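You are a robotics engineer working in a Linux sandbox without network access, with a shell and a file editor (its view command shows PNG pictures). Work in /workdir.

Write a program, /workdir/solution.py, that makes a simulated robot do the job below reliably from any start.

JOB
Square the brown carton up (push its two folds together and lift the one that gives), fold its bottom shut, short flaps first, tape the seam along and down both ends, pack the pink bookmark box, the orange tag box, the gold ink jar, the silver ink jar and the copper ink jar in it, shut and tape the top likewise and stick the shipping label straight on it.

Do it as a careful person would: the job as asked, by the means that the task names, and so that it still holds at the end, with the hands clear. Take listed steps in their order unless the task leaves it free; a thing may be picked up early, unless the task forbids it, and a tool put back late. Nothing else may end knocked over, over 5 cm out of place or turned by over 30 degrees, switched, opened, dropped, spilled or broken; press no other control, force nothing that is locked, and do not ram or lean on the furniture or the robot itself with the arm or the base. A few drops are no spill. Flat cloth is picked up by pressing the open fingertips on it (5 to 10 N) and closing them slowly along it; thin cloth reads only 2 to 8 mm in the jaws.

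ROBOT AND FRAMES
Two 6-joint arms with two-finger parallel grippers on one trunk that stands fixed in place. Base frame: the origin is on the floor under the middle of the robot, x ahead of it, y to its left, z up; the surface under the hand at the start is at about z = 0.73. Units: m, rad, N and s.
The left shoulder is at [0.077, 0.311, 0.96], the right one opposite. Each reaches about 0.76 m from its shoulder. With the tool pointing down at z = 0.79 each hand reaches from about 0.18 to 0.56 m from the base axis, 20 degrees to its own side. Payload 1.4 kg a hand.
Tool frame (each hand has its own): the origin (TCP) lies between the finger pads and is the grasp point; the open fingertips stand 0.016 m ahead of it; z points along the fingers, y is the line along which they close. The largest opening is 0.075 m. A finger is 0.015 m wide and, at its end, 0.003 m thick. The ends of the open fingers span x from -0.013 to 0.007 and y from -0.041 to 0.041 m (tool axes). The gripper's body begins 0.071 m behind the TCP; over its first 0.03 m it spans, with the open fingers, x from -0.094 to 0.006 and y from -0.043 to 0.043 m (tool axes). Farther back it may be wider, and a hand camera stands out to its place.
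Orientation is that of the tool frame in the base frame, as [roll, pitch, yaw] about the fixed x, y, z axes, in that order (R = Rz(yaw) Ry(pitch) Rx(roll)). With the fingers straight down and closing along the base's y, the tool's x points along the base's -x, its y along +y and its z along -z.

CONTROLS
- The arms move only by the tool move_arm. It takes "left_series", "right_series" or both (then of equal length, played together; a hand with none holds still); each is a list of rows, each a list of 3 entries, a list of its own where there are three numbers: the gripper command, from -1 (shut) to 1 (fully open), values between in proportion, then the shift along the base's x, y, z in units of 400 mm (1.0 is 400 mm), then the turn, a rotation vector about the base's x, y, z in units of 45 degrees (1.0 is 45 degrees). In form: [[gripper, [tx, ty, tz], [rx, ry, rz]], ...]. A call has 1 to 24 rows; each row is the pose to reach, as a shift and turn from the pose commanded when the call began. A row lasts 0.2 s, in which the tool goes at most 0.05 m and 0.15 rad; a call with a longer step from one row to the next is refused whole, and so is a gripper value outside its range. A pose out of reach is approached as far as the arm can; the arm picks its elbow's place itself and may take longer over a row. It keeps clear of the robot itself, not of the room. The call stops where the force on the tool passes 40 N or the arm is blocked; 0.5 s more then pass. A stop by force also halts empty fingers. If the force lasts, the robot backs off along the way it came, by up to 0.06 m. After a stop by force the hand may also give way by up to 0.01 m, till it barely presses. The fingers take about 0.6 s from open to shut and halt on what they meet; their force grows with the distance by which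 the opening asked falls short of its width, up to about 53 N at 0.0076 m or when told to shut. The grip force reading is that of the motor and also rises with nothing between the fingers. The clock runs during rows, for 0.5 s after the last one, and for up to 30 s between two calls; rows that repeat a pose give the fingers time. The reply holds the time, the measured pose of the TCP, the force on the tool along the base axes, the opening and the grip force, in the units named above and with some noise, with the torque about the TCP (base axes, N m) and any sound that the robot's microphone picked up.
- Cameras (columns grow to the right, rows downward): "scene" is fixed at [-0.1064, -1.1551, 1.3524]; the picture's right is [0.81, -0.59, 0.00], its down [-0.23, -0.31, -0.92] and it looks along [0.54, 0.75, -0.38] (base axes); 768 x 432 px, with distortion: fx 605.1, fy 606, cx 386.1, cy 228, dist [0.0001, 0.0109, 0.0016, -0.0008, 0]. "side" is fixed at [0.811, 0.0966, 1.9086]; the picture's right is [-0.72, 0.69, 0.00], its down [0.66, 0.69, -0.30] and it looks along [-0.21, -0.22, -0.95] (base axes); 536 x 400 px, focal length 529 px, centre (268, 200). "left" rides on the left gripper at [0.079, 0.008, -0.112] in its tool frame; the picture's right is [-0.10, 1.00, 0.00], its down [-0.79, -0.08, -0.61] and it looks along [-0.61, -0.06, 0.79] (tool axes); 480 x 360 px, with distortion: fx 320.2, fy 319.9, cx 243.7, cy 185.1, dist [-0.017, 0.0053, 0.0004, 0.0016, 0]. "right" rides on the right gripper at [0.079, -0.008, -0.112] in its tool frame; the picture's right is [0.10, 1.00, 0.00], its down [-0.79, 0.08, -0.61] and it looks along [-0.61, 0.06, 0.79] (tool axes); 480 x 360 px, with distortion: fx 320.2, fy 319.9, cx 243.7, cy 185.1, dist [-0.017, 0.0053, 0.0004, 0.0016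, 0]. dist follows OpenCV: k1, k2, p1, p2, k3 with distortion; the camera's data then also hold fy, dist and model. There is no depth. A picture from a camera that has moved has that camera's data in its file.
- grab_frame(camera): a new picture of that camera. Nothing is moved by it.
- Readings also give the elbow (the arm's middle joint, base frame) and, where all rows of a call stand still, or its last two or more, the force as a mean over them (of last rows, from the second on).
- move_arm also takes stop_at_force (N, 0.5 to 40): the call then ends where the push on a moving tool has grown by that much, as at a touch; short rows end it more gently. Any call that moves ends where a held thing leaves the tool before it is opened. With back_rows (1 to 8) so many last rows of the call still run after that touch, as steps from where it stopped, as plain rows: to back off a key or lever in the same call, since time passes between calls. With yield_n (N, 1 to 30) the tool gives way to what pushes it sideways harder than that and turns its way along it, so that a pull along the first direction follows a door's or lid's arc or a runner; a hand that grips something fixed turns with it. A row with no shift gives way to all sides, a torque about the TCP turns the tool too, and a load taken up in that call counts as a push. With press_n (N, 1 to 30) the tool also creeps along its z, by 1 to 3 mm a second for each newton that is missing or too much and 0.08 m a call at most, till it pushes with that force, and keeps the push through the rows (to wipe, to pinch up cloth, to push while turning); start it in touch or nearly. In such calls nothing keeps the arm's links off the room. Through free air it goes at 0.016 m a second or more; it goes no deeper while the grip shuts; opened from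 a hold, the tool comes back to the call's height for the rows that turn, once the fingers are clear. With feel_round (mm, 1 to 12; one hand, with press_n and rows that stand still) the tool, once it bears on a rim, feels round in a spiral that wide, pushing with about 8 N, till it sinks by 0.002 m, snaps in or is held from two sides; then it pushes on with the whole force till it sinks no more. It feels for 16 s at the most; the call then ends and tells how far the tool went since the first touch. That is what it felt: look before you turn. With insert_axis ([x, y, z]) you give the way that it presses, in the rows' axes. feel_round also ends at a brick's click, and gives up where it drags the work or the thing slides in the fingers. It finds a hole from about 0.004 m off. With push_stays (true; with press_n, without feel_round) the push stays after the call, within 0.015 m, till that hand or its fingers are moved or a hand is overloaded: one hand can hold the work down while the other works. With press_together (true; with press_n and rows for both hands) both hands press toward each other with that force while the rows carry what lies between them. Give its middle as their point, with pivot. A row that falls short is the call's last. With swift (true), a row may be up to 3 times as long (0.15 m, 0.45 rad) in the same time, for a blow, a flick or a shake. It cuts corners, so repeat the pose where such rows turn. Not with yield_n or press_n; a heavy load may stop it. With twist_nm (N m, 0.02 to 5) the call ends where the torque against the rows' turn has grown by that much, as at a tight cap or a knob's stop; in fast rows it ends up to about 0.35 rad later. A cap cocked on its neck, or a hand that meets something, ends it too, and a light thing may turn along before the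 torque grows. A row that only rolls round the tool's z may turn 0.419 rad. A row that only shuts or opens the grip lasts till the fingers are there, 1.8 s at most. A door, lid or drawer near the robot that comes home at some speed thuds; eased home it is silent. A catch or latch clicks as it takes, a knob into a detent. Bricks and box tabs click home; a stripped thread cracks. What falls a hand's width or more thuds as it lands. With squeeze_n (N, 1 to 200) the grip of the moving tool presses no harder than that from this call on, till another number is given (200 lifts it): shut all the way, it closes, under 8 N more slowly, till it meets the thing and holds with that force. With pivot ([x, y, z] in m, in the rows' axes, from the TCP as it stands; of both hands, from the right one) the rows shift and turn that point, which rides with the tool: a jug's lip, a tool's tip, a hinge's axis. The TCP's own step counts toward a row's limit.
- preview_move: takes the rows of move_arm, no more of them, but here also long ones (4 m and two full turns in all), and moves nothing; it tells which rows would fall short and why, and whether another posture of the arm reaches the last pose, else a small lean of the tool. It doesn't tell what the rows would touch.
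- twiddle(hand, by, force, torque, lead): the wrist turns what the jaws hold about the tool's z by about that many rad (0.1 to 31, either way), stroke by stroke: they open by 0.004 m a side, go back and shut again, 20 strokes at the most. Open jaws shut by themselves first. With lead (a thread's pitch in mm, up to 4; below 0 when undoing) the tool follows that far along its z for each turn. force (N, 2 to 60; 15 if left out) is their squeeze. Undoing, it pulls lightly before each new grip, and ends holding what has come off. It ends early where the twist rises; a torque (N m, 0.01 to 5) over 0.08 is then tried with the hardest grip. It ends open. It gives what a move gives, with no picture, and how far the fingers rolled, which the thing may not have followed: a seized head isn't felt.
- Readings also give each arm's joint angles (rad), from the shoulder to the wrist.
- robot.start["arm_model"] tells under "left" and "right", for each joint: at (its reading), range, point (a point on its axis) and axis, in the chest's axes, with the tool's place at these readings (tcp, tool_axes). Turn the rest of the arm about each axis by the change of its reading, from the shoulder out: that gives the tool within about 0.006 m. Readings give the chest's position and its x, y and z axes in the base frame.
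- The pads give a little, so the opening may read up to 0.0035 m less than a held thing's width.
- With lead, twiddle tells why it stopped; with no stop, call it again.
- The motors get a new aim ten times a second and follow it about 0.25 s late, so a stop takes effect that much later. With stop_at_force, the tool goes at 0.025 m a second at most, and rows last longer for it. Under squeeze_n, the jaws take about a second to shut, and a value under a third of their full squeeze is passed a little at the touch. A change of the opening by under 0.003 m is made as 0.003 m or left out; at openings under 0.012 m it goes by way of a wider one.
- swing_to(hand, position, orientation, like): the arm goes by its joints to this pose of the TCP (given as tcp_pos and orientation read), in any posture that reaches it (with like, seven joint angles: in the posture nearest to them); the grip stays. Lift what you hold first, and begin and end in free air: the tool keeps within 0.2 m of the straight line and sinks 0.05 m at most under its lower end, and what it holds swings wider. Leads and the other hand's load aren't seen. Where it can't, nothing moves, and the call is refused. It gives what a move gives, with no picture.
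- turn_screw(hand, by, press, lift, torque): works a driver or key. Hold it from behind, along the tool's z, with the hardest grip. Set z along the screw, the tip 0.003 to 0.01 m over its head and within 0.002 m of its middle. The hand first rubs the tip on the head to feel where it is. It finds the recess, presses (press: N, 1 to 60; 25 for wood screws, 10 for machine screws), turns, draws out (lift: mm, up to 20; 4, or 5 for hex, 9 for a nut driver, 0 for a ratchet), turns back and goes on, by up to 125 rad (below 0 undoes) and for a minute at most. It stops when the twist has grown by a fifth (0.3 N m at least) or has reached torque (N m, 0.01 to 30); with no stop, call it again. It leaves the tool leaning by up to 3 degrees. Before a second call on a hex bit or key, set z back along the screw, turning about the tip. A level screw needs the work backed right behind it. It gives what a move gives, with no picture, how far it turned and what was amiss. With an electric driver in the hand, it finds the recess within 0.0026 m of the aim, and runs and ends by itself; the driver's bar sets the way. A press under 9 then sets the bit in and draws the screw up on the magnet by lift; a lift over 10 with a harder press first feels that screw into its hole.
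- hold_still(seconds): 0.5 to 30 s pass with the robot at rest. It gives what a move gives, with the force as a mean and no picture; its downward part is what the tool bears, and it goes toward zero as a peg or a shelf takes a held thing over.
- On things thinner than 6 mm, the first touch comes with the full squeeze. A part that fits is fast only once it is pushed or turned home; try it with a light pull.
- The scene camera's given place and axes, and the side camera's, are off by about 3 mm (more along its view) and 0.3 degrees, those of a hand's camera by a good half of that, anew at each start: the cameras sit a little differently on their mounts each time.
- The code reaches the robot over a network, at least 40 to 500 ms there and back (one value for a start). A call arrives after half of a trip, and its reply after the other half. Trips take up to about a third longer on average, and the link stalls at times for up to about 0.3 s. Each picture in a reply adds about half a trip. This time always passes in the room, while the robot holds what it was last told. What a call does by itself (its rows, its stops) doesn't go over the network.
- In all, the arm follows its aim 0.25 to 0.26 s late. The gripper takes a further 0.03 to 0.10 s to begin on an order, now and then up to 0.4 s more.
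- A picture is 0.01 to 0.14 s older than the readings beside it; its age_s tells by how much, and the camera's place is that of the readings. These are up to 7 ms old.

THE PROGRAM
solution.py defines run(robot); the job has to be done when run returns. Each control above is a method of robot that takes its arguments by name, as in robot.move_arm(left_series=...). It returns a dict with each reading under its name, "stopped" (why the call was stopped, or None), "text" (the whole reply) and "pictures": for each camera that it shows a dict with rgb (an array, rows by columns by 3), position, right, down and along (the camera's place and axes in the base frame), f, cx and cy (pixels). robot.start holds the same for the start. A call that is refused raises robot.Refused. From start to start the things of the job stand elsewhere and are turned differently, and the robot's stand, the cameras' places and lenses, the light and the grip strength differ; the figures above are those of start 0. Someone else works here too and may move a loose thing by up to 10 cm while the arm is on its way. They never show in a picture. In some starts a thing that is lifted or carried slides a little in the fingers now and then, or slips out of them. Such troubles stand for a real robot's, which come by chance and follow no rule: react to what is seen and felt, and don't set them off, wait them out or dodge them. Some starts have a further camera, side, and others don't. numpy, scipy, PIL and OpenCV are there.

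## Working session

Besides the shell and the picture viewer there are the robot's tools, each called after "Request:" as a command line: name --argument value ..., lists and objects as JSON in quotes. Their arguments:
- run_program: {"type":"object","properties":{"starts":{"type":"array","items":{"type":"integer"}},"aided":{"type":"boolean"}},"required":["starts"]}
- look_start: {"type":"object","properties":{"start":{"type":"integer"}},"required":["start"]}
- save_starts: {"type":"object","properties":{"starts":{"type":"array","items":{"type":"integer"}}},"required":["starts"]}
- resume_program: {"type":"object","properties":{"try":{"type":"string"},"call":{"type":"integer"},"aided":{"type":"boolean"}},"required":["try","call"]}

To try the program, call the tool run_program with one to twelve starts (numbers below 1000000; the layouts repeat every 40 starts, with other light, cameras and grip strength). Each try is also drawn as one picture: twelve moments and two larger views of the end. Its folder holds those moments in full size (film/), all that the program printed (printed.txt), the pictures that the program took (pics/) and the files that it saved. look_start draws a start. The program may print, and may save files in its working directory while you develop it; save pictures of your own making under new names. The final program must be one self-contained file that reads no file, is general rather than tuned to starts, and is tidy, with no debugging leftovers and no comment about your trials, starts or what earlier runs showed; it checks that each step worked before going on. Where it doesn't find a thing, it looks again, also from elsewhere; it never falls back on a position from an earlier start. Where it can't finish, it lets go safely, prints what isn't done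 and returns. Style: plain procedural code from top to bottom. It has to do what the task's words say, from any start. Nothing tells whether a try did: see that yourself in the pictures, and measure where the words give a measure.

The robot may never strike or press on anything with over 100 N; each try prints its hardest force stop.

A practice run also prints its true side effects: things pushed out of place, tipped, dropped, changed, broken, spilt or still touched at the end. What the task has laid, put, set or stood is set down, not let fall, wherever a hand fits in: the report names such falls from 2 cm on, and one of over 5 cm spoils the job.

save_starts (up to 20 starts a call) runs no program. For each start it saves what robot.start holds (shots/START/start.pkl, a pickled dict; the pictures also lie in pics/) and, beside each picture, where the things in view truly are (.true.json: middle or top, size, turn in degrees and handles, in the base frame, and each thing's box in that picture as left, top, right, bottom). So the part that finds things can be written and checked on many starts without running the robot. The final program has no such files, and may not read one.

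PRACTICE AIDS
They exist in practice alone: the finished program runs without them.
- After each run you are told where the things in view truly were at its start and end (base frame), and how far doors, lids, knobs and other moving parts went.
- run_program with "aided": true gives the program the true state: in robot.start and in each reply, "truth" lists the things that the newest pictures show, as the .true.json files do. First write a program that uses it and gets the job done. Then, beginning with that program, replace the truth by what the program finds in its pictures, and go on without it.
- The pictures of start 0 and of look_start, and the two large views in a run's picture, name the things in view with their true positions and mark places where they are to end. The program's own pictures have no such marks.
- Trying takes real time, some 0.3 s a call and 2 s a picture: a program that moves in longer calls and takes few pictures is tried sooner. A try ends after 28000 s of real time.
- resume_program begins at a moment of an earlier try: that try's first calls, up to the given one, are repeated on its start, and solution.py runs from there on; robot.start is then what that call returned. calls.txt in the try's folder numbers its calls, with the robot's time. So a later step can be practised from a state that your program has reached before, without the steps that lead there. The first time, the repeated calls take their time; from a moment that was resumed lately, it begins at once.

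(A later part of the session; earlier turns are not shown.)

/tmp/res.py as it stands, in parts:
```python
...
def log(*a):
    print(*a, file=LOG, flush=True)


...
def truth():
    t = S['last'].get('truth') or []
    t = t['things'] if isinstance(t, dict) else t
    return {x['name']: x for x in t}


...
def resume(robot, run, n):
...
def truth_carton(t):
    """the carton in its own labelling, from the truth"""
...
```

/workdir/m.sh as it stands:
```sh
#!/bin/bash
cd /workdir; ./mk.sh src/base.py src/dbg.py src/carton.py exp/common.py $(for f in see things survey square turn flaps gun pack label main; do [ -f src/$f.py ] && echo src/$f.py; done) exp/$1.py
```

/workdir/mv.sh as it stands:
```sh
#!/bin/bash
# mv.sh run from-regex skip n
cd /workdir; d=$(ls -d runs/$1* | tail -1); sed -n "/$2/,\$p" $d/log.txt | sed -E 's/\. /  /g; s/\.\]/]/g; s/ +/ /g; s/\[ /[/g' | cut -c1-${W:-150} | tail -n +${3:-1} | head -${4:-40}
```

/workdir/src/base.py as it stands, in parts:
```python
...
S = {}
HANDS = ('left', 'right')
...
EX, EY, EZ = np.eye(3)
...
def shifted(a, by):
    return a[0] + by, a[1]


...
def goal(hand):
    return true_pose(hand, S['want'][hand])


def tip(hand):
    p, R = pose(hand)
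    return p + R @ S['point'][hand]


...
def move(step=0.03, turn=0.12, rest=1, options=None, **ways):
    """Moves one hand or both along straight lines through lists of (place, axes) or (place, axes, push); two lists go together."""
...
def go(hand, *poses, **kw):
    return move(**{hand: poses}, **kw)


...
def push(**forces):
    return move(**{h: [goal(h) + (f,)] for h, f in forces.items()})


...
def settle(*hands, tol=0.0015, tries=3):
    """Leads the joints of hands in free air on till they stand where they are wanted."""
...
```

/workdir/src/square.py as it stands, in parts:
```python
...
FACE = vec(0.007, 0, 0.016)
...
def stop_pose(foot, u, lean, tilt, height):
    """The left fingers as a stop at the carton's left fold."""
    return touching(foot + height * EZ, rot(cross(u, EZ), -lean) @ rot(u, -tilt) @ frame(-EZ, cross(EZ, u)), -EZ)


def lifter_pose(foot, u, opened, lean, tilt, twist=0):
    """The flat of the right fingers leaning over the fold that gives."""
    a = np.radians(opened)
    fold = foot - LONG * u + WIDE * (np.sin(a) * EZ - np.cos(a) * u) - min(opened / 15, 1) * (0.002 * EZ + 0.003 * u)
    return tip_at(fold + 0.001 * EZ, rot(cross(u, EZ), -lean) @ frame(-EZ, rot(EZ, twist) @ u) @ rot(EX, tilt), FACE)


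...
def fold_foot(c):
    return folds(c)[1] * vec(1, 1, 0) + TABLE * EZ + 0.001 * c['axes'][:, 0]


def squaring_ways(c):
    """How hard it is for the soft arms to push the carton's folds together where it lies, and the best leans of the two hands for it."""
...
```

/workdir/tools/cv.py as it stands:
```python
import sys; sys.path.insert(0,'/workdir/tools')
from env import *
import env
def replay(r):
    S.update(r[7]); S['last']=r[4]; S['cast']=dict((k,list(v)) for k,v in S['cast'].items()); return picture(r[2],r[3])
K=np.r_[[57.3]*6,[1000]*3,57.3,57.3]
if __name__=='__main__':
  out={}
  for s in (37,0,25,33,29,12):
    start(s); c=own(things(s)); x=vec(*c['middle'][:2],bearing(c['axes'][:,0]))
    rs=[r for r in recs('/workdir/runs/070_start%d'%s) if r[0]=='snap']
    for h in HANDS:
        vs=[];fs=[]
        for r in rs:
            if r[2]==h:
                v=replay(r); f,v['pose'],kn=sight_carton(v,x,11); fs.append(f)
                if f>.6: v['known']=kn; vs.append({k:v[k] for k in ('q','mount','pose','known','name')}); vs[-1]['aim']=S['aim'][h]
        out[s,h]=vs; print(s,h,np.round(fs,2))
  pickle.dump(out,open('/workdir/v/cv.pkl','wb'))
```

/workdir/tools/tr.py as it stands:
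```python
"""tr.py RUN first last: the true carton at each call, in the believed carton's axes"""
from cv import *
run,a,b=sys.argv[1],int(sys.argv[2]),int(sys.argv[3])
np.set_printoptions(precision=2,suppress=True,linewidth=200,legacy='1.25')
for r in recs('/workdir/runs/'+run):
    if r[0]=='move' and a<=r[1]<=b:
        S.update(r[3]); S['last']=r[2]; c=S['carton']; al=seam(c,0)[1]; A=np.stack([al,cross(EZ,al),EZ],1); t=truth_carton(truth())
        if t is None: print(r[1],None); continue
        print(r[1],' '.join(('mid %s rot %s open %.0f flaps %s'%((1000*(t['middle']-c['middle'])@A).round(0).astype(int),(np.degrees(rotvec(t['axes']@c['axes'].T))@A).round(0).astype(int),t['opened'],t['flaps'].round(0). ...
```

View /workdir/runs/082_start123/film.png

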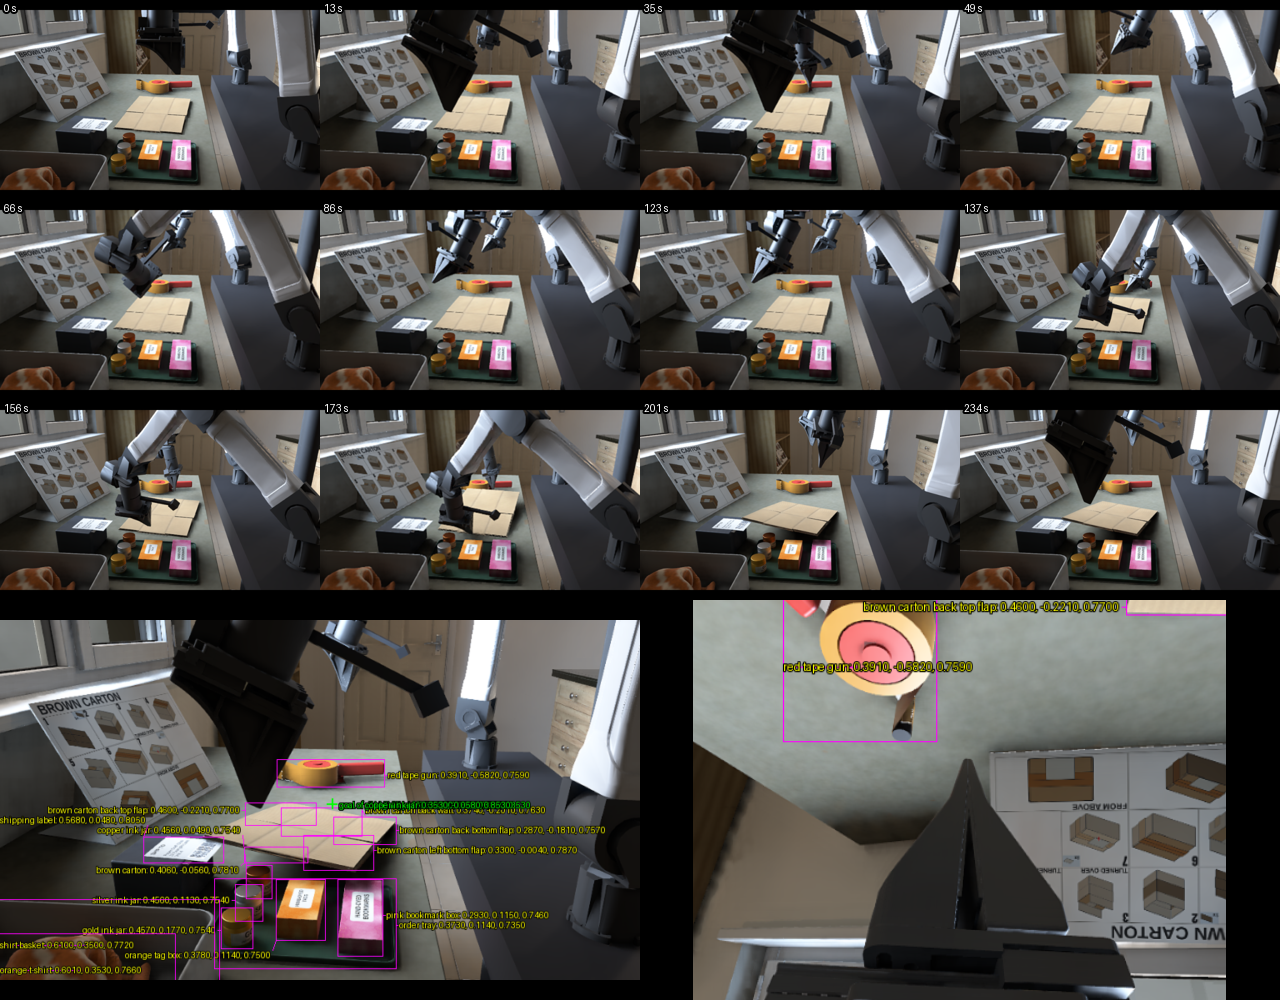

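```bash
cd /workdir && for r in 082_start111 082_start128 082_start106; do echo $r; W=110 ./mv.sh $r "^square " 1 60 | grep -v "^travel\|^aim" | sed -n '1p;7,29p'; done; grep -h "limit" runs/082_*/log.txt | cut -c1-150
```

```text
082_start111
square 40 5 0 0 -10 cost 7.3 0.1
 #124 l [487 -49 745] e [3 1 5] F [-3 1 1] w0.0/0 
 #124 r [425 -445 739] e [-1 -1 -1] F [1 -0 1] w0.0/43 
 #125 l [484 -49 740] e [0 1 1] F [0 1 1] w0.0/0 
 #125 r [426 -443 740] e [-0 1 0] F [-5 0 1] w0.0/44 
 #126 l [482 -48 732] e [-2 2 4] F [-4 3 4] w0.0/0 
 #126 r [432 -445 734] e [6 -1 3] F [0 -1 1] w0.0/44 
 #127 l [481 -47 731] e [-2 2 4] F [-1 3 6] w0.0/0 
 #128 l [482 -48 731] e [0 15 2] F [-7 7 8] w0.0/0 
 #128 r [434 -433 732] e [5 -4 1] F [1 -1 0] w0.0/43 
 #129 l [481 -56 732] e [-1 7 3] F [-1 10 6] w0.0/0 
 #129 r [432 -419 731] e [4 11 -0] F [1 -6 3] w0.0/44 
 #130 r [424 -417 747] e [-4 13 -7] F [-1 -3 -2] w0.0/44 
 #131 l [478 -61 733] e [-3 2 4] F [0 30 11] w0.0/0 
 #131 r [423 -409 753] e [-6 21 -1] F [-4 -21 1] w0.0/44 
 #132 l [479 -61 733] e [-3 2 4] F [2 29 11] w0.0/0 
 #132 r [420 -407 760] e [-9 20 -7] F [-4 -22 -1] w0.0/44 
 #133 l [479 -60 733] e [-2 3 3] F [-4 27 10] w0.0/0 
 #133 r [420 -407 773] e [-9 17 -7] F [-4 -20 1] w0.0/43 
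 #134 l [480 -59 733] e [-2 4 3] F [-4 22 10] w0.0/0 
 #134 r [424 -407 786] e [-6 12 -7] F [-3 -18 0] w0.0/43 
 #135 l [481 -58 732] e [-1 5 3] F [-3 19 9] w0.0/0 
 #135 r [428 -406 801] e [-3 7 -3] F [-2 -15 1] w0.0/44 
 #136 l [481 -57 732] e [-1 7 2] F [-5 15 7] w0.0/0 
082_start128
square 30 5 10 0 -10 cost 2.1 0.1
 #76 l [398 -8 740] e [3 2 1] F [-4 1 1] w0.0/0 
 #76 r [365 -407 741] e [0 -0 1] F [-1 0 -1] w0.0/39 
 #77 l [395 -8 740] e [0 2 0] F [-3 1 2] w0.0/0 
 #78 l [396 -9 729] e [1 1 1] F [-3 1 3] w0.0/1 
 #78 r [369 -408 733] e [4 -1 2] F [-1 0 1] w0.0/39 
 #79 l [396 -9 728] e [1 1 1] F [-2 2 5] w0.0/0 
 #80 l [394 -11 728] e [0 13 -1] F [-2 6 9] w0.0/0 
 #80 r [365 -391 730] e [-1 2 -1] F [2 -1 -1] w0.0/39 
 #81 l [394 -18 729] e [-1 6 -0] F [-2 10 4] w0.0/0 
 #81 r [365 -381 730] e [-1 12 -1] F [2 -6 -1] w0.0/39 
 #82 r [366 -380 752] e [-0 13 -2] F [0 -5 -2] w0.0/39 
 #83 l [392 -24 731] e [-2 -0 2] F [1 26 10] w0.0/0 
 #83 r [366 -371 759] e [0 21 5] F [-0 -21 2] w0.0/40 
 #84 l [392 -24 731] e [-2 -1 2] F [0 25 8] w0.0/0 
 #84 r [366 -367 772] e [0 23 4] F [0 -22 3] w0.0/39 
 #85 l [392 -24 731] e [-2 0 1] F [0 22 7] w0.0/0 
 #85 r [367 -365 783] e [0 22 3] F [-1 -18 3] w0.0/40 
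 #86 l [393 -23 730] e [-1 1 1] F [1 19 8] w0.0/0 
 #86 r [367 -361 795] e [1 21 3] F [0 -14 3] w0.0/40 
 #87 l [393 -22 730] e [-1 2 0] F [-0 16 9] w0.0/0 
 #87 r [368 -356 807] e [1 19 3] F [-0 -11 4] w0.0/39 
 #88 l [393 -20 729] e [-1 3 0] F [0 13 8] w0.0/0 
 #88 r [369 -344 826] e [1 17 1] F [0 -7 2] w0.0/39 
082_start106
square 20 5 0 15 -10 cost 0.8 0.1
 #91 l [365 62 740] e [-0 3 1] F [-3 2 2] w0.0/0 
 #91 r [347 -337 738] e [0 1 -2] F [2 -1 -1] w0.0/40 
 #92 l [367 60 739] e [1 0 -0] F [-2 2 1] w0.0/0 
 #92 r [343 -336 738] e [-4 2 -2] F [2 -1 -2] w0.0/40 
 #93 l [369 57 731] e [3 -3 4] F [-1 2 4] w0.0/0 
 #93 r [348 -337 732] e [1 1 1] F [0 -1 2] w0.0/41 
 #94 l [369 57 731] e [3 -2 4] F [-1 4 8] w0.0/0 
 #95 l [369 57 731] e [4 11 2] F [-2 6 8] w0.0/0 
 #95 r [345 -325 731] e [-2 -1 0] F [1 -0 0] w0.0/40 
 #96 l [367 52 731] e [2 6 2] F [-1 11 5] w0.0/0 
 #96 r [343 -318 731] e [-4 6 0] F [-0 -6 3] w0.0/40 
 #97 r [347 -318 753] e [-0 6 -1] F [-0 -5 -2] w0.0/40 
 #98 l [366 45 733] e [1 -1 4] F [-0 25 8] w0.0/0 
 #98 r [347 -311 756] e [-0 13 2] F [0 -22 1] w0.0/40 
 #99 l [366 44 733] e [1 -1 4] F [1 24 7] w0.0/0 
 #99 r [347 -308 768] e [-0 14 -0] F [-1 -22 2] w0.0/40 
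 #100 l [366 45 733] e [1 -0 4] F [-0 22 6] w0.0/0 
 #100 r [348 -305 781] e [0 13 1] F [-2 -18 3] w0.0/40 
 #101 l [366 46 732] e [1 1 3] F [-0 17 7] w0.0/0 
 #101 r [349 -301 793] e [1 12 0] F [0 -14 2] w0.0/40 
 #102 l [366 47 732] e [1 1 3] F [-1 15 7] w0.0/0 
 #102 r [350 -296 804] e [2 11 0] F [-1 -13 2] w0.0/40 
 #103 l [366 48 732] e [1 3 2] F [-1 10 6] w0.0/0 
  #63 l [485.  34. 736.] e [ 6. -4.  6.] F [ 0.  1. -1.] w0.0/0 stopped in row 3 (left hand): the force on the tool passed its limit a
  #63 r [ 506. -226.  736.] e [ 4. -4.  5.] F [-2.  2.  0.] w0.0/40 stopped in row 3 (left hand): the force on the tool passed its limit a
  #66 l [510.  -2. 733.] e [-11.  56.   4.] F [ 5. -1.  3.] w0.0/0 stopped in row 4 (left hand): the force on the tool passed its limit a
  #66 r [ 349. -206.  737.] e [ 57. -17.   6.] F [-3. -0.  2.] w0.0/40 stopped in row 4 (left hand): the force on the tool passed its limit a
  #67 l [524. -16. 734.] e [-2. 39.  1.] F [ 5. -3.  0.] w0.0/0 stopped in row 3 (right hand): the force on the tool passed its limit 
  #67 r [ 336. -205.  735.] e [ 48. -12.   1.] F [-2.  1.  1.] w0.0/40 stopped in row 3 (right hand): the force on the tool passed its limit 
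  #64 l [505. -72. 735.] e [-0. -1.  4.] F [ 0.  0. -1.] w0.0/0 stopped in row 3 (left hand): the force on the tool passed its limit a
  #64 r [ 554. -458.  734.] e [  2. -13.   3.] F [2. 0. 1.] w0.0/44 stopped in row 3 (left hand): the force on the tool passed its limit a
  #80 l [511. -58. 734.] e [ 1. -1.  3.] F [-0. -1.  0.] w0.0/0 stopped in row 3 (left hand): the force on the tool passed its limit a
  #80 r [ 439. -435.  739.] e [ 2. -7.  8.] F [0. 0. 0.] w0.0/44 stopped in row 3 (left hand): the force on the tool passed its limit a
  #96 l [493. -64. 734.] e [-0.  0.  3.] F [-0. -1. -0.] w0.0/0 stopped in row 3 (left hand): the force on the tool passed its limit a
  #96 r [ 435. -448.  738.] e [  1. -11.   6.] F [0. 1. 0.] w0.0/43 stopped in row 3 (left hand): the force on the tool passed its limit a
  #82 l [400. -47. 731.] e [-1. -2.  2.] F [ 0. -1.  1.] w0.0/0 stopped in row 4 (left hand): the force on the tool passed its limit a
  #82 r [ 341. -418.  729.] e [-2. -8. -2.] F [-0. -2.  0.] w0.0/39 stopped in row 4 (left hand): the force on the tool passed its limit a
  #63 l [375.  14. 731.] e [-3.  7.  2.] F [ 1.  0. -0.] w0.0/0 stopped in row 3 (left hand): the force on the tool passed its limit a
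  #63 r [ 544. -343.  730.] e [  2. -11.  -1.] F [-0.  0.  1.] w0.0/39 stopped in row 3 (left hand): the force on the tool passed its limit a
  #93 l [393. -32. 729.] e [-1.  4. -6.] F [-1. -1. -0.] w0.0/0 stopped in row 2 (left hand): the force on the tool passed its limit a
  #93 r [ 389. -286.  873.] e [-1. 11. -1.] F [ 2. -2.  1.] w0.0/39 stopped in row 2 (left hand): the force on the tool passed its limit a
```

```bash
cd /workdir && W=120 ./mv.sh 082_start111 "STEP squar" 1 200 | grep -v "^travel\|^aim" | sed -n '1,26p;' ; W=120 ./mv.sh 082_start111 "STEP squar" 1 200 | grep -E "^squar|^slide|flat|see|TROU"; cd tools; python3 tr.py 082_start111 126 142
```

```text
STEP squaring the carton up 49 126.7
 #50 l [457 -42 910] e [-2 -1 -9] F [5 -4 1] w0.0/44 
 #51 l [459 -41 911] e [-0 0 -9] F [4 -3 2] w0.0/44 
 flat [0.5286 -0.2569 97.131 ] 0.77 ERR 1 -8 -0
 #54 l [384 359 990] e [-1 2 0] F [4 0 1] w0.0/44 
squaring here 35.5 there 6.4 [0.4557 -0.2416 80 ]
slide cost 3.8 [0.5286 -0.2569 0.7361] 97 -> [0.4557 -0.2416 0.7361] 80 [0.4557 -0.2416 80 ] [1 0 0]
 #55 l [500 -53 766] e [-3 -1 3] F [-4 3 1] w0.0/44 
 #56 r [554 -466 766] e [-1 -1 3] F [-5 4 1] w0.0/44 
 flat [0.5269 -0.2558 97.0347] 0.66 ERR -1 -6 -0
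 flat [0.527 -0.2558 97.022 ] 0.66 ERR -0 -6 -0
 see #58 0 ['sc', 'le'] found 0.54 [529 -259 734] yaw 97 open 0 [-1 0 -1 0 -0 1 1 3] ERR [2 -9 -2] rot [-0 -0 -0] open -
 see #59 1 ['sc', 'le', 'si'] found 0.58 [530 -256 734] yaw 97 open 0 [1 2 -0 0 1 1 0 -0] ERR [2 -7 -2] rot [-0 -0 -0] o
 #60 l [502 -59 744] e [-2 -1 3] F [-4 3 2] w0.0/43 
 #60 r [553 -459 744] e [-0 0 3] F [-1 0 1] w0.0/44 
 #61 l [505 -58 743] e [2 -0 2] F [-4 3 2] w0.0/44 
 #61 r [555 -460 742] e [1 -1 1] F [-5 3 1] w0.0/44 
 #62 l [504 -56 732] e [-0 4 1] F [-7 5 6] w0.0/44 
 #62 r [554 -459 732] e [0 -2 2] F [-3 1 6] w0.0/43 
 #63 l [505 -58 731] e [-0 14 1] F [-7 8 6] w0.0/44 
 #63 r [554 -459 733] e [2 -14 3] F [2 -7 5] w0.0/44 
 #64 l [505 -72 735] e [-0 -1 4] F [0 0 -1] w0.0/0 stopped in row 3 (left hand): the force on the tool passed its limit 
 #64 r [554 -458 734] e [2 -13 3] F [2 0 1] w0.0/44 stopped in row 3 (left hand): the force on the tool passed its limit
 #65 l [502 -70 734] e [2 -6 3] F [4 0 2] w0.0/0 
 #65 r [520 -438 734] e [11 3 3] F [5 -6 1] w0.0/44 
 #66 l [496 -66 734] e [2 -6 3] F [5 1 1] w0.0/0 
 flat [0.5286 -0.2569 97.131 ] 0.77 ERR 1 -8 -0
squaring here 35.5 there 6.4 [0.4557 -0.2416 80 ]
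slide cost 3.8 [0.5286 -0.2569 0.7361] 97 -> [0.4557 -0.2416 0.7361] 80 [0.4557 -0.2416 80 ] [1 0 0]
 flat [0.5269 -0.2558 97.0347] 0.66 ERR -1 -6 -0
 flat [0.527 -0.2558 97.022 ] 0.66 ERR -0 -6 -0
 see #58 0 ['sc', 'le'] found 0.54 [529 -259 734] yaw 97 open 0 [-1 0 -1 0 -0 1 1 3] ERR [2 -9 -2] rot [-0 -0 -0] open -
 see #59 1 ['sc', 'le', 'si'] found 0.58 [530 -256 734] yaw 97 open 0 [1 2 -0 0 1 1 0 -0] ERR [2 -7 -2] rot [-0 -0 -0] o
 flat [0.4726 -0.2415 80.0235] 0.51 ERR -17 -6 -3
 flat [0.4738 -0.242 78.6512] 0.73 ERR -15 -7 -5
squaring here 10.0 there 6.4 [0.4557 -0.2416 80 ]
slide cost 3.0 [0.4738 -0.242 0.7361] 79 -> [0.4557 -0.2416 0.7361] 80 [0.4557 -0.2416 80 ] [1 0 0]
 flat [0.4713 -0.2442 78.6256] 0.72 ERR -16 -8 -5
 flat [0.4713 -0.2441 78.6222] 0.71 ERR -16 -8 -5
 see #75 0 ['sc', 'le'] found 0.69 [472 -245 736] yaw 80 open 2 [0 0 -0 -0 3 1 2 0] ERR [1 -8 -0] rot [-0 -0 1] open -0 
 flat [0.4647 -0.2482 81.2296] 0.71 ERR -13 -8 -2
 flat [0.465 -0.2483 81.2055] 0.71 ERR -13 -8 -2
 see #87 0 ['sc', 'le'] found 0.65 [464 -250 739] yaw 81 open 3 [-0 0 0 0 -1 -1 1 1] ERR [1 -6 3] rot [-0 -0 -1] open 1 
squaring here 8.5 there 6.4 [0.4557 -0.2416 80 ]
slide cost 3.0 [0.4636 -0.2497 0.7388] 81 -> [0.4557 -0.2416 0.7388] 80 [0.4557 -0.2416 80 ] [1 0 0]
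 flat [0.4626 -0.2507 81.2738] 0.69 ERR -14 -10 -2
 flat [0.4625 -0.2508 81.2742] 0.69 ERR -14 -10 -2
 see #91 0 ['sc', 'le'] found 0.63 [462 -252 741] yaw 81 open 3 [-0 0 -0 0 -3 0 2 1] ERR [0 -8 5] rot [-0 0 -1] open 1 f
 flat [0.4624 -0.2484 81.9607] 0.69 ERR -13 -8 -2
 flat [0.4626 -0.2485 81.9539] 0.69 ERR -13 -8 -2
 see #103 0 ['sc', 'le'] found 0.62 [461 -251 741] yaw 82 open 3 [-0 0 0 0 -3 -1 3 0] ERR [1 -7 5] rot [-0 0 -1] open 1 
squaring here 8.4 there 6.4 [0.4557 -0.2416 80 ]
slide cost 2.9 [0.4612 -0.2513 0.741 ] 82 -> [0.4557 -0.2416 0.741 ] 80 [0.4557 -0.2416 80 ] [1 0 0]
 flat [0.4599 -0.2511 81.8758] 0.76 ERR -15 -10 -2
 flat [0.4549 -0.2476 81.7133] 0.79 ERR -16 -8 -2
square 40 5 0 0 -10 cost 7.3 0.1
 flat [0.454 -0.2543 81.9465] 0.62 ERR -17 -14 -2
 flat [0.4542 -0.2544 81.9567] 0.62 ERR -17 -14 -2
 see #123 0 ['sc', 'le'] found 0.60 [455 -251 739] yaw 82 open 2 [-2 -1 0 1 2 2 2 1] ERR [2 -7 3] rot [-0 0 -1] open 0 f
 see #140 0 ['sc'] found 0.37 [577 -204 767] yaw 89 open 26 [0 0 -0 0 0 1 1 -0] ERR [114 8 -47] rot [25 -0 6] open 24 fl
 see #141 1 ['sc', 'si'] found 0.52 [467 -225 768] yaw 84 open 27 [4 0 -1 0 0 -2 -4 0] ERR [4 -13 -46] rot [25 -1 0] ope
TROUBLE 141 the carton is not as it should be
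 see #150 0 ['sc', 'le'] found 0.49 [467 -167 736] yaw 80 open 1 [-1 -3 5 2 1 -0 4 -0] ERR [-4 -33 -13] rot [-5 0 -0] op
 see #151 1 ['sc', 'le', 'si'] found 0.54 [472 -137 739] yaw 80 open -2 [-4 -3 4 0 -2 -1 1 -2] ERR [2 -2 -10] rot [-5 0 
 see #153 2 ['sc', 'le', 'si', 'ri'] found 0.57 [472 -138 739] yaw 80 open -3 [-5 -3 4 1 -3 -2 1 -2] ERR [2 -3 -10] rot 
squaring here 1958.0 there 6.4 [0.4557 -0.2416 80 ]
slide cost 19.6 [0.4721 -0.1378 0.7394] 80 -> [0.4614 -0.2053 0.7394] 80 [0.4557 -0.2416 80 ] [-0 -0 -1]
126 mid [-7 -3 -3] rot [0 0 1] open 2 flaps [0 0 0 0 0 0 0 0]  rx [-1.   0.  -0.2] lx [ 0.1 -1.  -0.1]
127 mid [-7 -3 -3] rot [0 0 1] open 2 flaps [0 0 0 0 0 0 0 0]  rx [-1.   0.  -0.2] lx [ 0.1 -1.  -0.1]
128 mid [-8 -3 -3] rot [0 0 1] open 2 flaps [0 0 0 0 0 0 0 0]  rx [-1.   0.  -0.2] lx [ 0.1 -1.  -0. ]
129 mid [-20 -3 -2] rot [0 1 0] open 2 flaps [0 0 0 0 0 0 0 0]  rx [-1.  -0.  -0.2] lx [ 0.1 -1.  -0. ]
130 mid [-20 -7 5] rot [-1 -2 -2] open 2 flaps [0 0 0 0 0 0 0 0]  rx [-1.  -0.  -0.2] lx [ 0.1 -1.  -0. ]
131 mid [-21 -7 8] rot [-1 -3 -2] open 2 flaps [0 0 0 0 0 0 0 0]  rx [-1.  -0.  -0.2] lx [ 0.1 -1.  -0. ]
132 mid [-21 -9 12] rot [-1 -4 -2] open 2 flaps [0 0 0 0 0 0 0 0]  rx [-1.  -0.  -0.2] lx [ 0.1 -1.  -0. ]
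133 mid [-22 -9 18] rot [-1 -6 -2] open 2 flaps [0 0 0 0 0 0 0 0]  rx [-1.  -0.  -0.2] lx [ 0.1 -1.  -0. ]
134 mid [-23 -7 25] rot [ 0 -8 -2] open 2 flaps [0 0 0 0 0 0 0 0]  rx [-1.  -0.  -0.2] lx [ 0.1 -1.  -0. ]
135 mid [-25 -5 32] rot [ 1 -10 -1] open 2 flaps [0 0 0 0 0 0 0 0]  rx [-1.  -0.  -0.2] lx [ 0.1 -1.  -0. ]
136 mid [-27 -3 43] rot [ 1 -14 0] open 2 flaps [0 0 0 0 0 0 0 0]  rx [-1.   0.  -0.2] lx [ 0.1 -1.  -0. ]
137 mid [-30 -2 54] rot [ 1 -17 0] open 2 flaps [0 0 0 0 0 0 0 0]  rx [-1.   0.  -0.3] lx [ 0.1 -1.  -0. ]
138 mid [-34 -1 62] rot [ 2 -20 1] open 2 flaps [0 0 0 0 0 0 0 0]  rx [-0.9  0.  -0.3] lx [ 0.1 -1.  -0. ]
139 mid [-40 2 75] rot [ 2 -24 2] open 2 flaps [0 0 0 0 0 0 0 0]  rx [-0.9  0.1 -0.4] lx [ 0.1 -1.  -0. ]
142 mid [19 3 9] rot [ 2 -25 2] open 2 flaps [0 0 0 0 0 0 0 0]  rx [-0.9  0.1 -0.4] lx [ 0.1 -1.  -0. ]
```

View /workdir/runs/082_start111/film.png

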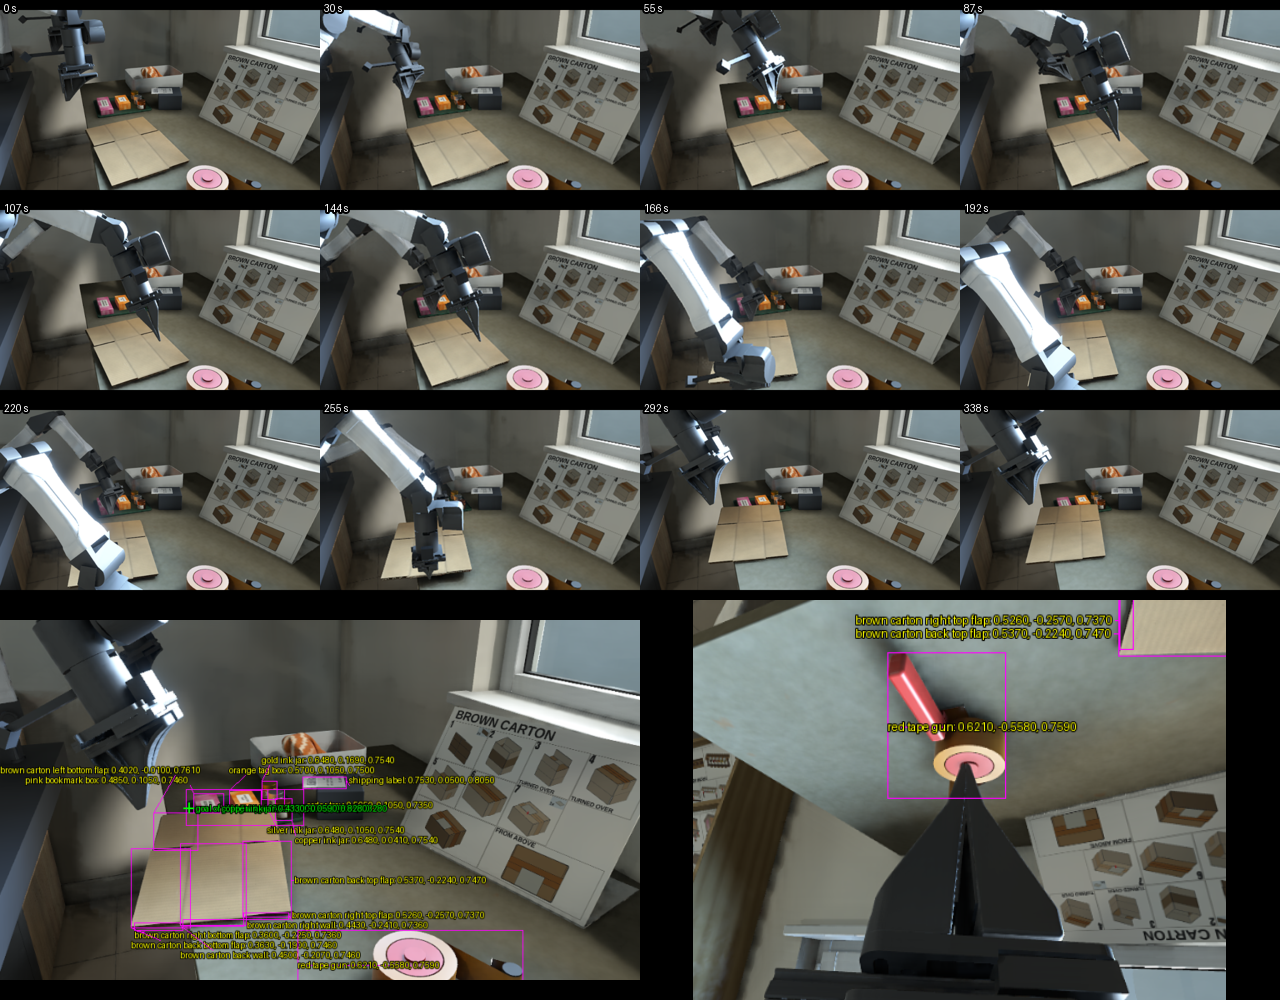

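```bash
cd /workdir/tools; cat tr.py | head -30; python3 tr.py 082_start128 80 86 | cut -c1-60; python3 tr.py 082_start106 95 101| cut -c1-60; python3 tr.py 082_start123 81 87| cut -c1-60; ls ../runs | tail -32 | tr '\n' ' '
```

```text
"""tr.py RUN first last: the true carton at each call, in the believed carton's axes"""
from cv import *
run,a,b=sys.argv[1],int(sys.argv[2]),int(sys.argv[3])
np.set_printoptions(precision=2,suppress=True,linewidth=200,legacy='1.25')
for r in recs('/workdir/runs/'+run):
    if r[0]=='move' and a<=r[1]<=b:
        S.update(r[3]); S['last']=r[2]; c=S['carton']; al=seam(c,0)[1]; A=np.stack([al,cross(EZ,al),EZ],1); t=truth_carton(truth())
        if t is None: print(r[1],None); continue
        print(r[1],' '.join(('mid %s rot %s open %.0f flaps %s'%((1000*(t['middle']-c['middle'])@A).round(0).astype(int),(np.degrees(rotvec(t['axes']@c['axes'].T))@A).round(0).astype(int),t['opened'],t['flaps'].round(0).astype(int))).split()), ' rx',(pose('right')[1][:,0]@A).round(1),'lx',(pose('left')[1][:,0]@A).round(1))
80 mid [-3 7 0] rot [0 0 0] open 2 flaps [0 0 0 0 0 0 0 0]  
81 mid [-10 7 0] rot [0 0 0] open 2 flaps [0 0 0 0 0 0 0 0] 
82 mid [-11 7 11] rot [ 0 -3 0] open 2 flaps [0 0 0 0 0 0 0 
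83 mid [-11 7 15] rot [0 0 0] open 14 flaps [0 0 0 0 0 0 0 0
84 mid [-13 7 21] rot [0 0 0] open 19 flaps [0 0 0 0 0 0 0 0
85 mid [-15 7 27] rot [0 0 0] open 23 flaps [0 0 0 0 0 0 0 0
86 mid [-18 7 33] rot [0 0 0] open 28 flaps [0 0 0 0 0 0 0 0
95 mid [-5 1 0] rot [ 0 0 -1] open 2 flaps [ 0 0 0 0 0 -1 0 
96 mid [-9 1 0] rot [ 0 0 -1] open 2 flaps [ 0 0 0 0 0 -1 0 
97 mid [-8 3 11] rot [ 0 -3 0] open 2 flaps [ 0 0 0 0 0 -1 0
98 mid [-8 3 12] rot [0 0 0] open 11 flaps [ 0 0 0 0 0 -1 0 
99 mid [-10 3 18] rot [0 0 0] open 16 flaps [ 0 0 0 0 0 -1 0
100 mid [-12 3 25] rot [0 0 0] open 22 flaps [ 0 0 0 0 0 -1 
101 mid [-14 3 31] rot [0 0 0] open 27 flaps [ 0 0 0 0 0 -1 
81 mid [ 4 -1 0] rot [0 0 0] open 2 flaps [0 0 0 0 0 0 0 0] 
82 mid [ 9 -1 0] rot [0 0 0] open 2 flaps [0 0 0 0 0 0 0 0] 
83 mid [4 0 9] rot [ 0 -3 0] open 2 flaps [0 0 0 0 0 0 0 0] 
84 mid [ 3 1 11] rot [ 0 -4 0] open 2 flaps [0 0 0 0 0 0 0 0
85 mid [ 2 1 16] rot [ 0 -5 0] open 2 flaps [0 0 0 0 0 0 0 0
86 mid [ 1 1 23] rot [ 0 -7 0] open 2 flaps [0 0 0 0 0 0 0 0
87 mid [ 0 2 29] rot [ 0 -9 0] open 2 flaps [0 0 0 0 0 0 0 0
067_start37 068_start37 069_start37 070_start0 070_start12 070_start25 070_start29 070_start33 070_start37 071_start57 071_start77 072_start44 072_start77 073_start77 074_start77 075_start77 076_start77 077_start77 078_start77 079_start77 080_start43 080_start48 080_start52 080_start57 081_start66 081_start71 081_start83 081_start88 082_start106 082_start111 082_start123 082_start128 
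```

```bash
cd /workdir; cat r.sh mk.sh; cat > exp/sq_t.py <<'EOF'


def run(robot):
    resume(robot, '@RUN@', @N@)
    LEAN, LLEAN = @LEAN@, @LLEAN@
    c = S['carton']
    u = c['axes'][:, 0]
    foot = fold_foot(c) + 0.01 * u
    S['point']['right'] = FACE
    cost, (lean, tilt), (spin, twist) = squaring_ways(c)
    lean = LLEAN or lean
    log('square', lean, tilt, spin, twist)
    def lifter(by, l=LEAN):
        return shifted(lifter_pose(foot, u, 0, l, spin, twist), by)
    move(left=[stop_pose(foot, u, lean, tilt, 0.008)], right=[lifter(0.009 * EZ - 0.024 * u)], step=0.015)
    settle(*HANDS, tries=2)
    move(left=[stop_pose(foot, u, lean, tilt, -0.002) + (-3 * EZ,)], right=[lifter(0.001 * EZ - 0.024 * u)], step=0.003)
    push(left=-8 * EZ)
    go('right', lifter(0.001 * EZ), step=0.003)
    push(left=-4 * u - 8 * EZ, right=7 * u)
    bias = u * ((tip('right') - goal('right')[0] - goal('right')[1] @ FACE) @ u)
    log('bias', bias)
    go('right', lifter(0.02 * EZ + bias), step=0.005)
    for f in range(10, 37, 2):
        push(left=-0.8 * f * u - 10 * EZ, right=f * u)
        t = truth_carton(truth())
        log('F', f, 'open %.1f' % t['opened'], 'tilt %.1f' % np.degrees(t['axes'][2, 0]))
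        if t['opened'] > 6 or S['last']['stopped']:
            break
EOF
cat > sq.sh <<'EOF'
#!/bin/bash
cd /workdir; sed "s/@RUN@/$1/; s/@N@/$2/; s/@LEAN@/$3/; s/@LLEAN@/${4:-0}/" exp/sq_t.py > exp/sq.py; ./m.sh sq
EOF
chmod +x sq.sh; ./sq.sh 082_start123 75 14
```

```text
#!/bin/bash
# r.sh run n first last : builds a program that resumes there with these steps
cd /workdir; cat > exp/res.py <<E


TRIES = ${5:-2}


def run(robot):
    resume(robot, '$1', $2)
    work(STEPS[$3:$4])
E
./m.sh res
#!/bin/bash
cd /workdir
cat "$@" > solution.py
python3 -m py_compile solution.py
```

Request:
resume_program --try "082_start123" --call 75 --aided true

```text
start 123: the program ran to its end; ended at 179 s after 18 calls; force stops 0; side effects: carton is still touched; carton back is still touched; picture: runs/083_start123/film.png
truly, at the start (base frame, m): brown carton middle [0.407, -0.175, 0.732], turned -95.0 degrees; pink bookmark box middle [0.293, 0.115, 0.746], turned -91.0 degrees; brown carton inside top [0.363, -0.171, 0.808], turned -95.0 degrees; orange tag box middle [0.378, 0.114, 0.75], turned -91.0 degrees; gold ink jar middle [0.457, 0.177, 0.754], turned -91.0 degrees; silver ink jar middle [0.456, 0.113, 0.754], turned -91.0 degrees; copper ink jar middle [0.456, 0.049, 0.754], turned -91.0 degrees; shipping label middle [0.568, 0.048, 0.805], turned -95.0 degrees; brown carton left bottom flap middle [0.326, -0.132, 0.738], turned to 0.0 degrees (shut 90.0, open 0.0); brown carton front bottom flap middle [0.319, -0.167, 0.732], turned to 0.0 degrees (shut 90.0, open 0.0); brown carton left wall middle [0.41, -0.14, 0.738], turned to 2.0 degrees (shut 90.0, open 0.0); brown carton back bottom flap middle [0.304, -0.316, 0.741],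 turned to 0.0 degrees (shut 90.0, open 0.0); order tray middle [0.373, 0.114, 0.735], turned -91.0 degrees; brown carton back wall middle [0.393, -0.324, 0.741], turned to 178.0 degrees (shut 90.0, open 0.0); brown carton left top flap middle [0.495, -0.148, 0.738], turned to 0.0 degrees (shut 90.0, open 0.0); brown carton front top flap middle [0.495, -0.183, 0.732], turned to 0.0 degrees (shut 90.0, open 0.0)
truly, at the end (base frame, m): brown carton middle [0.386, -0.147, 0.739], turned -99.0 degrees; pink bookmark box middle [0.293, 0.115, 0.746], turned -91.0 degrees; brown carton inside top [0.342, -0.136, 0.816], turned -99.0 degrees; orange tag box middle [0.378, 0.114, 0.75], turned -91.0 degrees; gold ink jar middle [0.457, 0.177, 0.754], turned -91.0 degrees; silver ink jar middle [0.456, 0.113, 0.754], turned -91.0 degrees; copper ink jar middle [0.456, 0.049, 0.754], turned -91.0 degrees; shipping label middle [0.568, 0.048, 0.805], turned -95.0 degrees; brown carton left wall middle [0.392, -0.112, 0.744], turned to 2.0 degrees (shut 90.0, open 0.0); brown carton left bottom flap middle [0.308, -0.099, 0.743], turned to 0.0 degrees (shut 90.0, open 0.0); brown carton back wall middle [0.363, -0.294, 0.758], turned to 178.0 degrees (shut 90.0, open 0.0); brown carton left top flap middle [0.476, -0.126, 0.744], turned to 0.0 degrees (shut 90.0, open 0.0); brown carton back top flap middle [0.45, -0.308, 0.758], turned to 0.0 degrees (shut 90.0, open 0.0); brown carton front bottom flap middle [0.298, -0.133, 0.739], turned to 0.0 degrees (shut 90.0, open 0.0); order tray middle [0.373, 0.114, 0.735], turned -91.0 degrees; brown carton back bottom flap middle [0.275, -0.281, 0.757], turned to 0.0 degrees (shut 90.0, open 0.0)
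truly, parts that move: brown carton left bottom flap turns from 90 (shut) to 0 (open) degrees: 0 at the start, 0 to 0 on the way, 0 at the end; brown carton front bottom flap turns from 90 (shut) to 0 (open) degrees: 0 at the start, 0 to 0 on the way, 0 at the end; brown carton left wall turns from 90 (shut) to 0 (open) degrees: 2 at the start, 2 to 2 on the way, 2 at the end; brown carton back bottom flap turns from 90 (shut) to 0 (open) degrees: 0 at the start, 0 to 0 on the way, 0 at the end; brown carton back wall turns from 90 (shut) to 0 (open) degrees: 178 at the start, 178 to 178 on the way, 178 at the end; brown carton left top flap turns from 90 (shut) to 0 (open) degrees: 0 at the start, 0 to 0 on the way, 0 at the end; brown carton front top flap turns from 90 (shut) to 0 (open) degrees: 0 at the start, 0 to 0 on the way, 0 at the end; brown carton back top flap turns from 90 (shut) to 0 (open) degrees: 0 at the start, 0 to 0 on the way, 0 at the end
```

```bash
cd /workdir; ./mv.sh 083 . 1 70
```

```text
resumed 082_start123 75 156.1
square 30 5 10 0
 #76 l [404 -35 740] e [1 0 0] F [-2 2 1] w0.0/41 
 #76 r [339 -424 739] e [-2 0 -1] F [1 -2 1] w0.0/39 
 #77 r [341 -423 741] e [0 1 1] F [-4 1 1] w0.0/39 
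 #78 l [402 -36 741] e [-1 -1 2] F [-4 2 0] w0.0/41 
 #79 l [400 -35 728] e [-3 1 -2] F [-2 3 5] w0.0/41 
 #79 r [345 -425 733] e [5 -0 1] F [-0 -1 1] w0.0/39 
 #80 l [399 -34 726] e [-4 1 -3] F [-2 3 9] w0.0/41 
 #81 r [342 -400 730] e [-3 0 -2] F [2 -3 -1] w0.0/40 
 #82 l [399 -35 727] e [-4 -0 -2] F [-1 7 10] w0.0/41 
 #82 r [341 -398 730] e [-3 3 -2] F [1 -11 -2] w0.0/39 
bias [0.0003 0.0021 0 ]
 #83 r [346 -397 750] e [1 1 -1] F [-1 -7 -2] w0.0/40 
 #84 l [399 -36 727] e [-4 -1 -2] F [-2 11 12] w0.0/41 
 #84 r [347 -396 750] e [2 2 -1] F [-2 -10 -2] w0.0/40 
F 10 open 2.0 tilt -2.9
 #85 l [399 -37 728] e [-5 -2 -2] F [-1 13 11] w0.0/40 
 #85 r [347 -396 751] e [2 3 0] F [-2 -12 -1] w0.0/39 
F 12 open 2.0 tilt -3.1
 #86 l [398 -37 728] e [-5 -2 -2] F [-1 14 12] w0.0/41 
 #86 r [348 -395 751] e [3 3 0] F [-2 -14 -1] w0.0/39 
F 14 open 2.0 tilt -3.1
 #87 l [398 -38 728] e [-5 -3 -2] F [0 14 12] w0.0/40 
 #87 r [348 -394 752] e [3 4 1] F [-2 -16 -0] w0.0/39 
F 16 open 2.0 tilt -3.2
 #88 l [398 -38 728] e [-5 -3 -1] F [1 16 12] w0.0/40 
 #88 r [349 -394 753] e [4 5 2] F [-3 -17 -1] w0.0/39 
F 18 open 2.0 tilt -3.3
 #89 l [398 -39 728] e [-5 -4 -1] F [-1 18 12] w0.0/40 
 #89 r [349 -393 752] e [4 5 1] F [-2 -19 0] w0.0/39 
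F 20 open 2.0 tilt -3.3
 #90 l [398 -39 729] e [-5 -4 -1] F [-1 20 12] w0.0/40 
 #90 r [349 -393 752] e [5 5 1] F [-2 -22 -1] w0.0/39 
F 22 open 2.0 tilt -3.4
 #91 l [398 -40 729] e [-5 -4 -1] F [1 21 12] w0.0/40 
 #91 r [350 -392 753] e [5 6 2] F [-3 -22 1] w0.0/39 
F 24 open 2.0 tilt -3.4
 #92 l [398 -40 729] e [-5 -5 -1] F [3 22 12] w0.0/40 
 #92 r [350 -391 753] e [5 7 2] F [-4 -22 -0] w0.0/39 
F 26 open 2.0 tilt -3.4
 #93 l [400 -36 728] e [-3 -0 -1] F [1 2 1] w0.0/40 stopped in row 2 (right hand): the arm was blocked; the commanded pose
 #93 r [349 -398 754] e [4 -0 3] F [0 -3 1] w0.0/39 stopped in row 2 (right hand): the arm was blocked; the commanded pose
F 28 open 2.0 tilt -3.6
```

```bash
cd /workdir; ./sq.sh 082_start123 75 -4
```

```text
(no output)
```

Request:
resume_program --try "082_start123" --call 75 --aided true

```text
start 123: the program ran to its end; ended at 181 s after 20 calls; force stops 0; side effects: carton is still touched; carton right is still touched; picture: runs/084_start123/film.png
truly, at the start (base frame, m): brown carton middle [0.407, -0.175, 0.732], turned -95.0 degrees; pink bookmark box middle [0.293, 0.115, 0.746], turned -91.0 degrees; brown carton inside top [0.363, -0.171, 0.808], turned -95.0 degrees; orange tag box middle [0.378, 0.114, 0.75], turned -91.0 degrees; gold ink jar middle [0.457, 0.177, 0.754], turned -91.0 degrees; silver ink jar middle [0.456, 0.113, 0.754], turned -91.0 degrees; copper ink jar middle [0.456, 0.049, 0.754], turned -91.0 degrees; shipping label middle [0.568, 0.048, 0.805], turned -95.0 degrees; brown carton left bottom flap middle [0.326, -0.132, 0.738], turned to 0.0 degrees (shut 90.0, open 0.0); brown carton front bottom flap middle [0.319, -0.167, 0.732], turned to 0.0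 degrees (shut 90.0, open 0.0); brown carton left wall middle [0.41, -0.14, 0.738], turned to 2.0 degrees (shut 90.0, open 0.0); brown carton back bottom flap middle [0.304, -0.316, 0.741], turned to 0.0 degrees (shut 90.0, open 0.0); order tray middle [0.373, 0.114, 0.735], turned -91.0 degrees; brown carton back wall middle [0.393, -0.324, 0.741], turned to 178.0 degrees (shut 90.0, open 0.0); brown carton left top flap middle [0.495, -0.148, 0.738], turned to 0.0 degrees (shut 90.0, open 0.0); brown carton front top flap middle [0.495, -0.183, 0.732], turned to 0.0 degrees (shut 90.0, open 0.0)
truly, at the end (base frame, m): brown carton middle [0.383, -0.143, 0.737], turned -99.0 degrees; pink bookmark box middle [0.293, 0.115, 0.746], turned -91.0 degrees; brown carton inside top [0.339, -0.132, 0.814], turned -99.0 degrees; orange tag box middle [0.378, 0.114, 0.75], turned -91.0 degrees; gold ink jar middle [0.457, 0.177, 0.754], turned -91.0 degrees; silver ink jar middle [0.456, 0.113, 0.754], turned -91.0 degrees; copper ink jar middle [0.456, 0.049, 0.754], turned -91.0 degrees; shipping label middle [0.568, 0.048, 0.805], turned -95.0 degrees; brown carton left wall middle [0.388, -0.109, 0.742], turned to 2.0 degrees (shut 90.0, open 0.0); brown carton back wall middle [0.358, -0.291, 0.754], turned to 178.0 degrees (shut 90.0, open 0.0); brown carton left top flap middle [0.472, -0.122, 0.742], turned to 0.0 degrees (shut 90.0, open 0.0); brown carton left bottom flap middle [0.305, -0.095, 0.742], turned to 0.0 degrees (shut 90.0, open 0.0); order tray middle [0.373, 0.114, 0.735], turned -91.0 degrees; brown carton back top flap middle [0.446, -0.305, 0.754], turned to 0.0 degrees (shut 90.0, open 0.0); brown carton front top flap middle [0.47, -0.158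, 0.737], turned to 0.0 degrees (shut 90.0, open 0.0); brown carton front bottom flap middle [0.295, -0.129, 0.737], turned to 0.0 degrees (shut 90.0, open 0.0)
truly, parts that move: brown carton left bottom flap turns from 90 (shut) to 0 (open) degrees: 0 at the start, 0 to 0 on the way, 0 at the end; brown carton front bottom flap turns from 90 (shut) to 0 (open) degrees: 0 at the start, 0 to 0 on the way, 0 at the end; brown carton left wall turns from 90 (shut) to 0 (open) degrees: 2 at the start, 2 to 2 on the way, 2 at the end; brown carton back bottom flap turns from 90 (shut) to 0 (open) degrees: 0 at the start, 0 to 0 on the way, 0 at the end; brown carton back wall turns from 90 (shut) to 0 (open) degrees: 178 at the start, 178 to 178 on the way, 178 at the end; brown carton left top flap turns from 90 (shut) to 0 (open) degrees: 0 at the start, 0 to 0 on the way, 0 at the end; brown carton front top flap turns from 90 (shut) to 0 (open) degrees: 0 at the start, 0 to 0 on the way, 0 at the end; brown carton back top flap turns from 90 (shut) to 0 (open) degrees: 0 at the start, 0 to 0 on the way, 0 at the end
```

```bash
cd /workdir; ./mv.sh 084 . 8 70 | grep -v " l \["
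```

```text
 #79 r [336 -424 730] e [-5 1 -2] F [-0 1 3] w0.0/39 
 #81 r [344 -409 730] e [-1 -9 -2] F [1 -5 2] w0.0/40 
 #82 r [346 -393 732] e [1 7 -0] F [-0 -8 -1] w0.0/39 
bias [0.0011 0.0071 0 ]
 #83 r [345 -392 747] e [-1 2 -4] F [-0 -11 -2] w0.0/39 
 #84 r [345 -391 748] e [-1 3 -3] F [0 -13 -0] w0.0/39 
F 10 open 2.0 tilt -2.5
 #85 r [345 -390 748] e [-0 3 -3] F [-1 -14 -1] w0.0/39 
F 12 open 2.0 tilt -2.4
 #86 r [345 -389 748] e [-0 4 -3] F [-1 -17 -1] w0.0/39 
F 14 open 2.0 tilt -2.3
 #87 r [345 -389 749] e [-0 5 -2] F [-1 -18 -1] w0.0/39 
F 16 open 2.0 tilt -2.6
 #88 r [346 -388 749] e [-0 5 -2] F [-1 -21 -1] w0.0/39 
F 18 open 2.0 tilt -2.6
 #89 r [346 -387 750] e [-0 6 -1] F [-1 -22 -1] w0.0/39 
F 20 open 2.0 tilt -2.6
 #90 r [345 -387 750] e [-0 6 -1] F [-2 -23 0] w0.0/39 
F 22 open 2.0 tilt -2.6
 #91 r [346 -386 750] e [-0 7 -1] F [-2 -25 -1] w0.0/39 
F 24 open 2.0 tilt -2.6
 #92 r [344 -385 750] e [-2 9 -1] F [-3 -26 -0] w0.0/39 
F 26 open 2.0 tilt -3.0
 #93 r [344 -384 751] e [-2 10 -0] F [-3 -28 -0] w0.0/39 
F 28 open 2.0 tilt -3.0
 #94 r [344 -383 751] e [-2 10 -0] F [-5 -30 -0] w0.0/39 
F 30 open 2.0 tilt -3.0
 #95 r [345 -392 751] e [-1 2 -0] F [0 -2 -0] w0.0/39 stopped in row 2 (right hand): the arm was blocked; the commanded pose
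F 32 open 2.0 tilt -2.9
```

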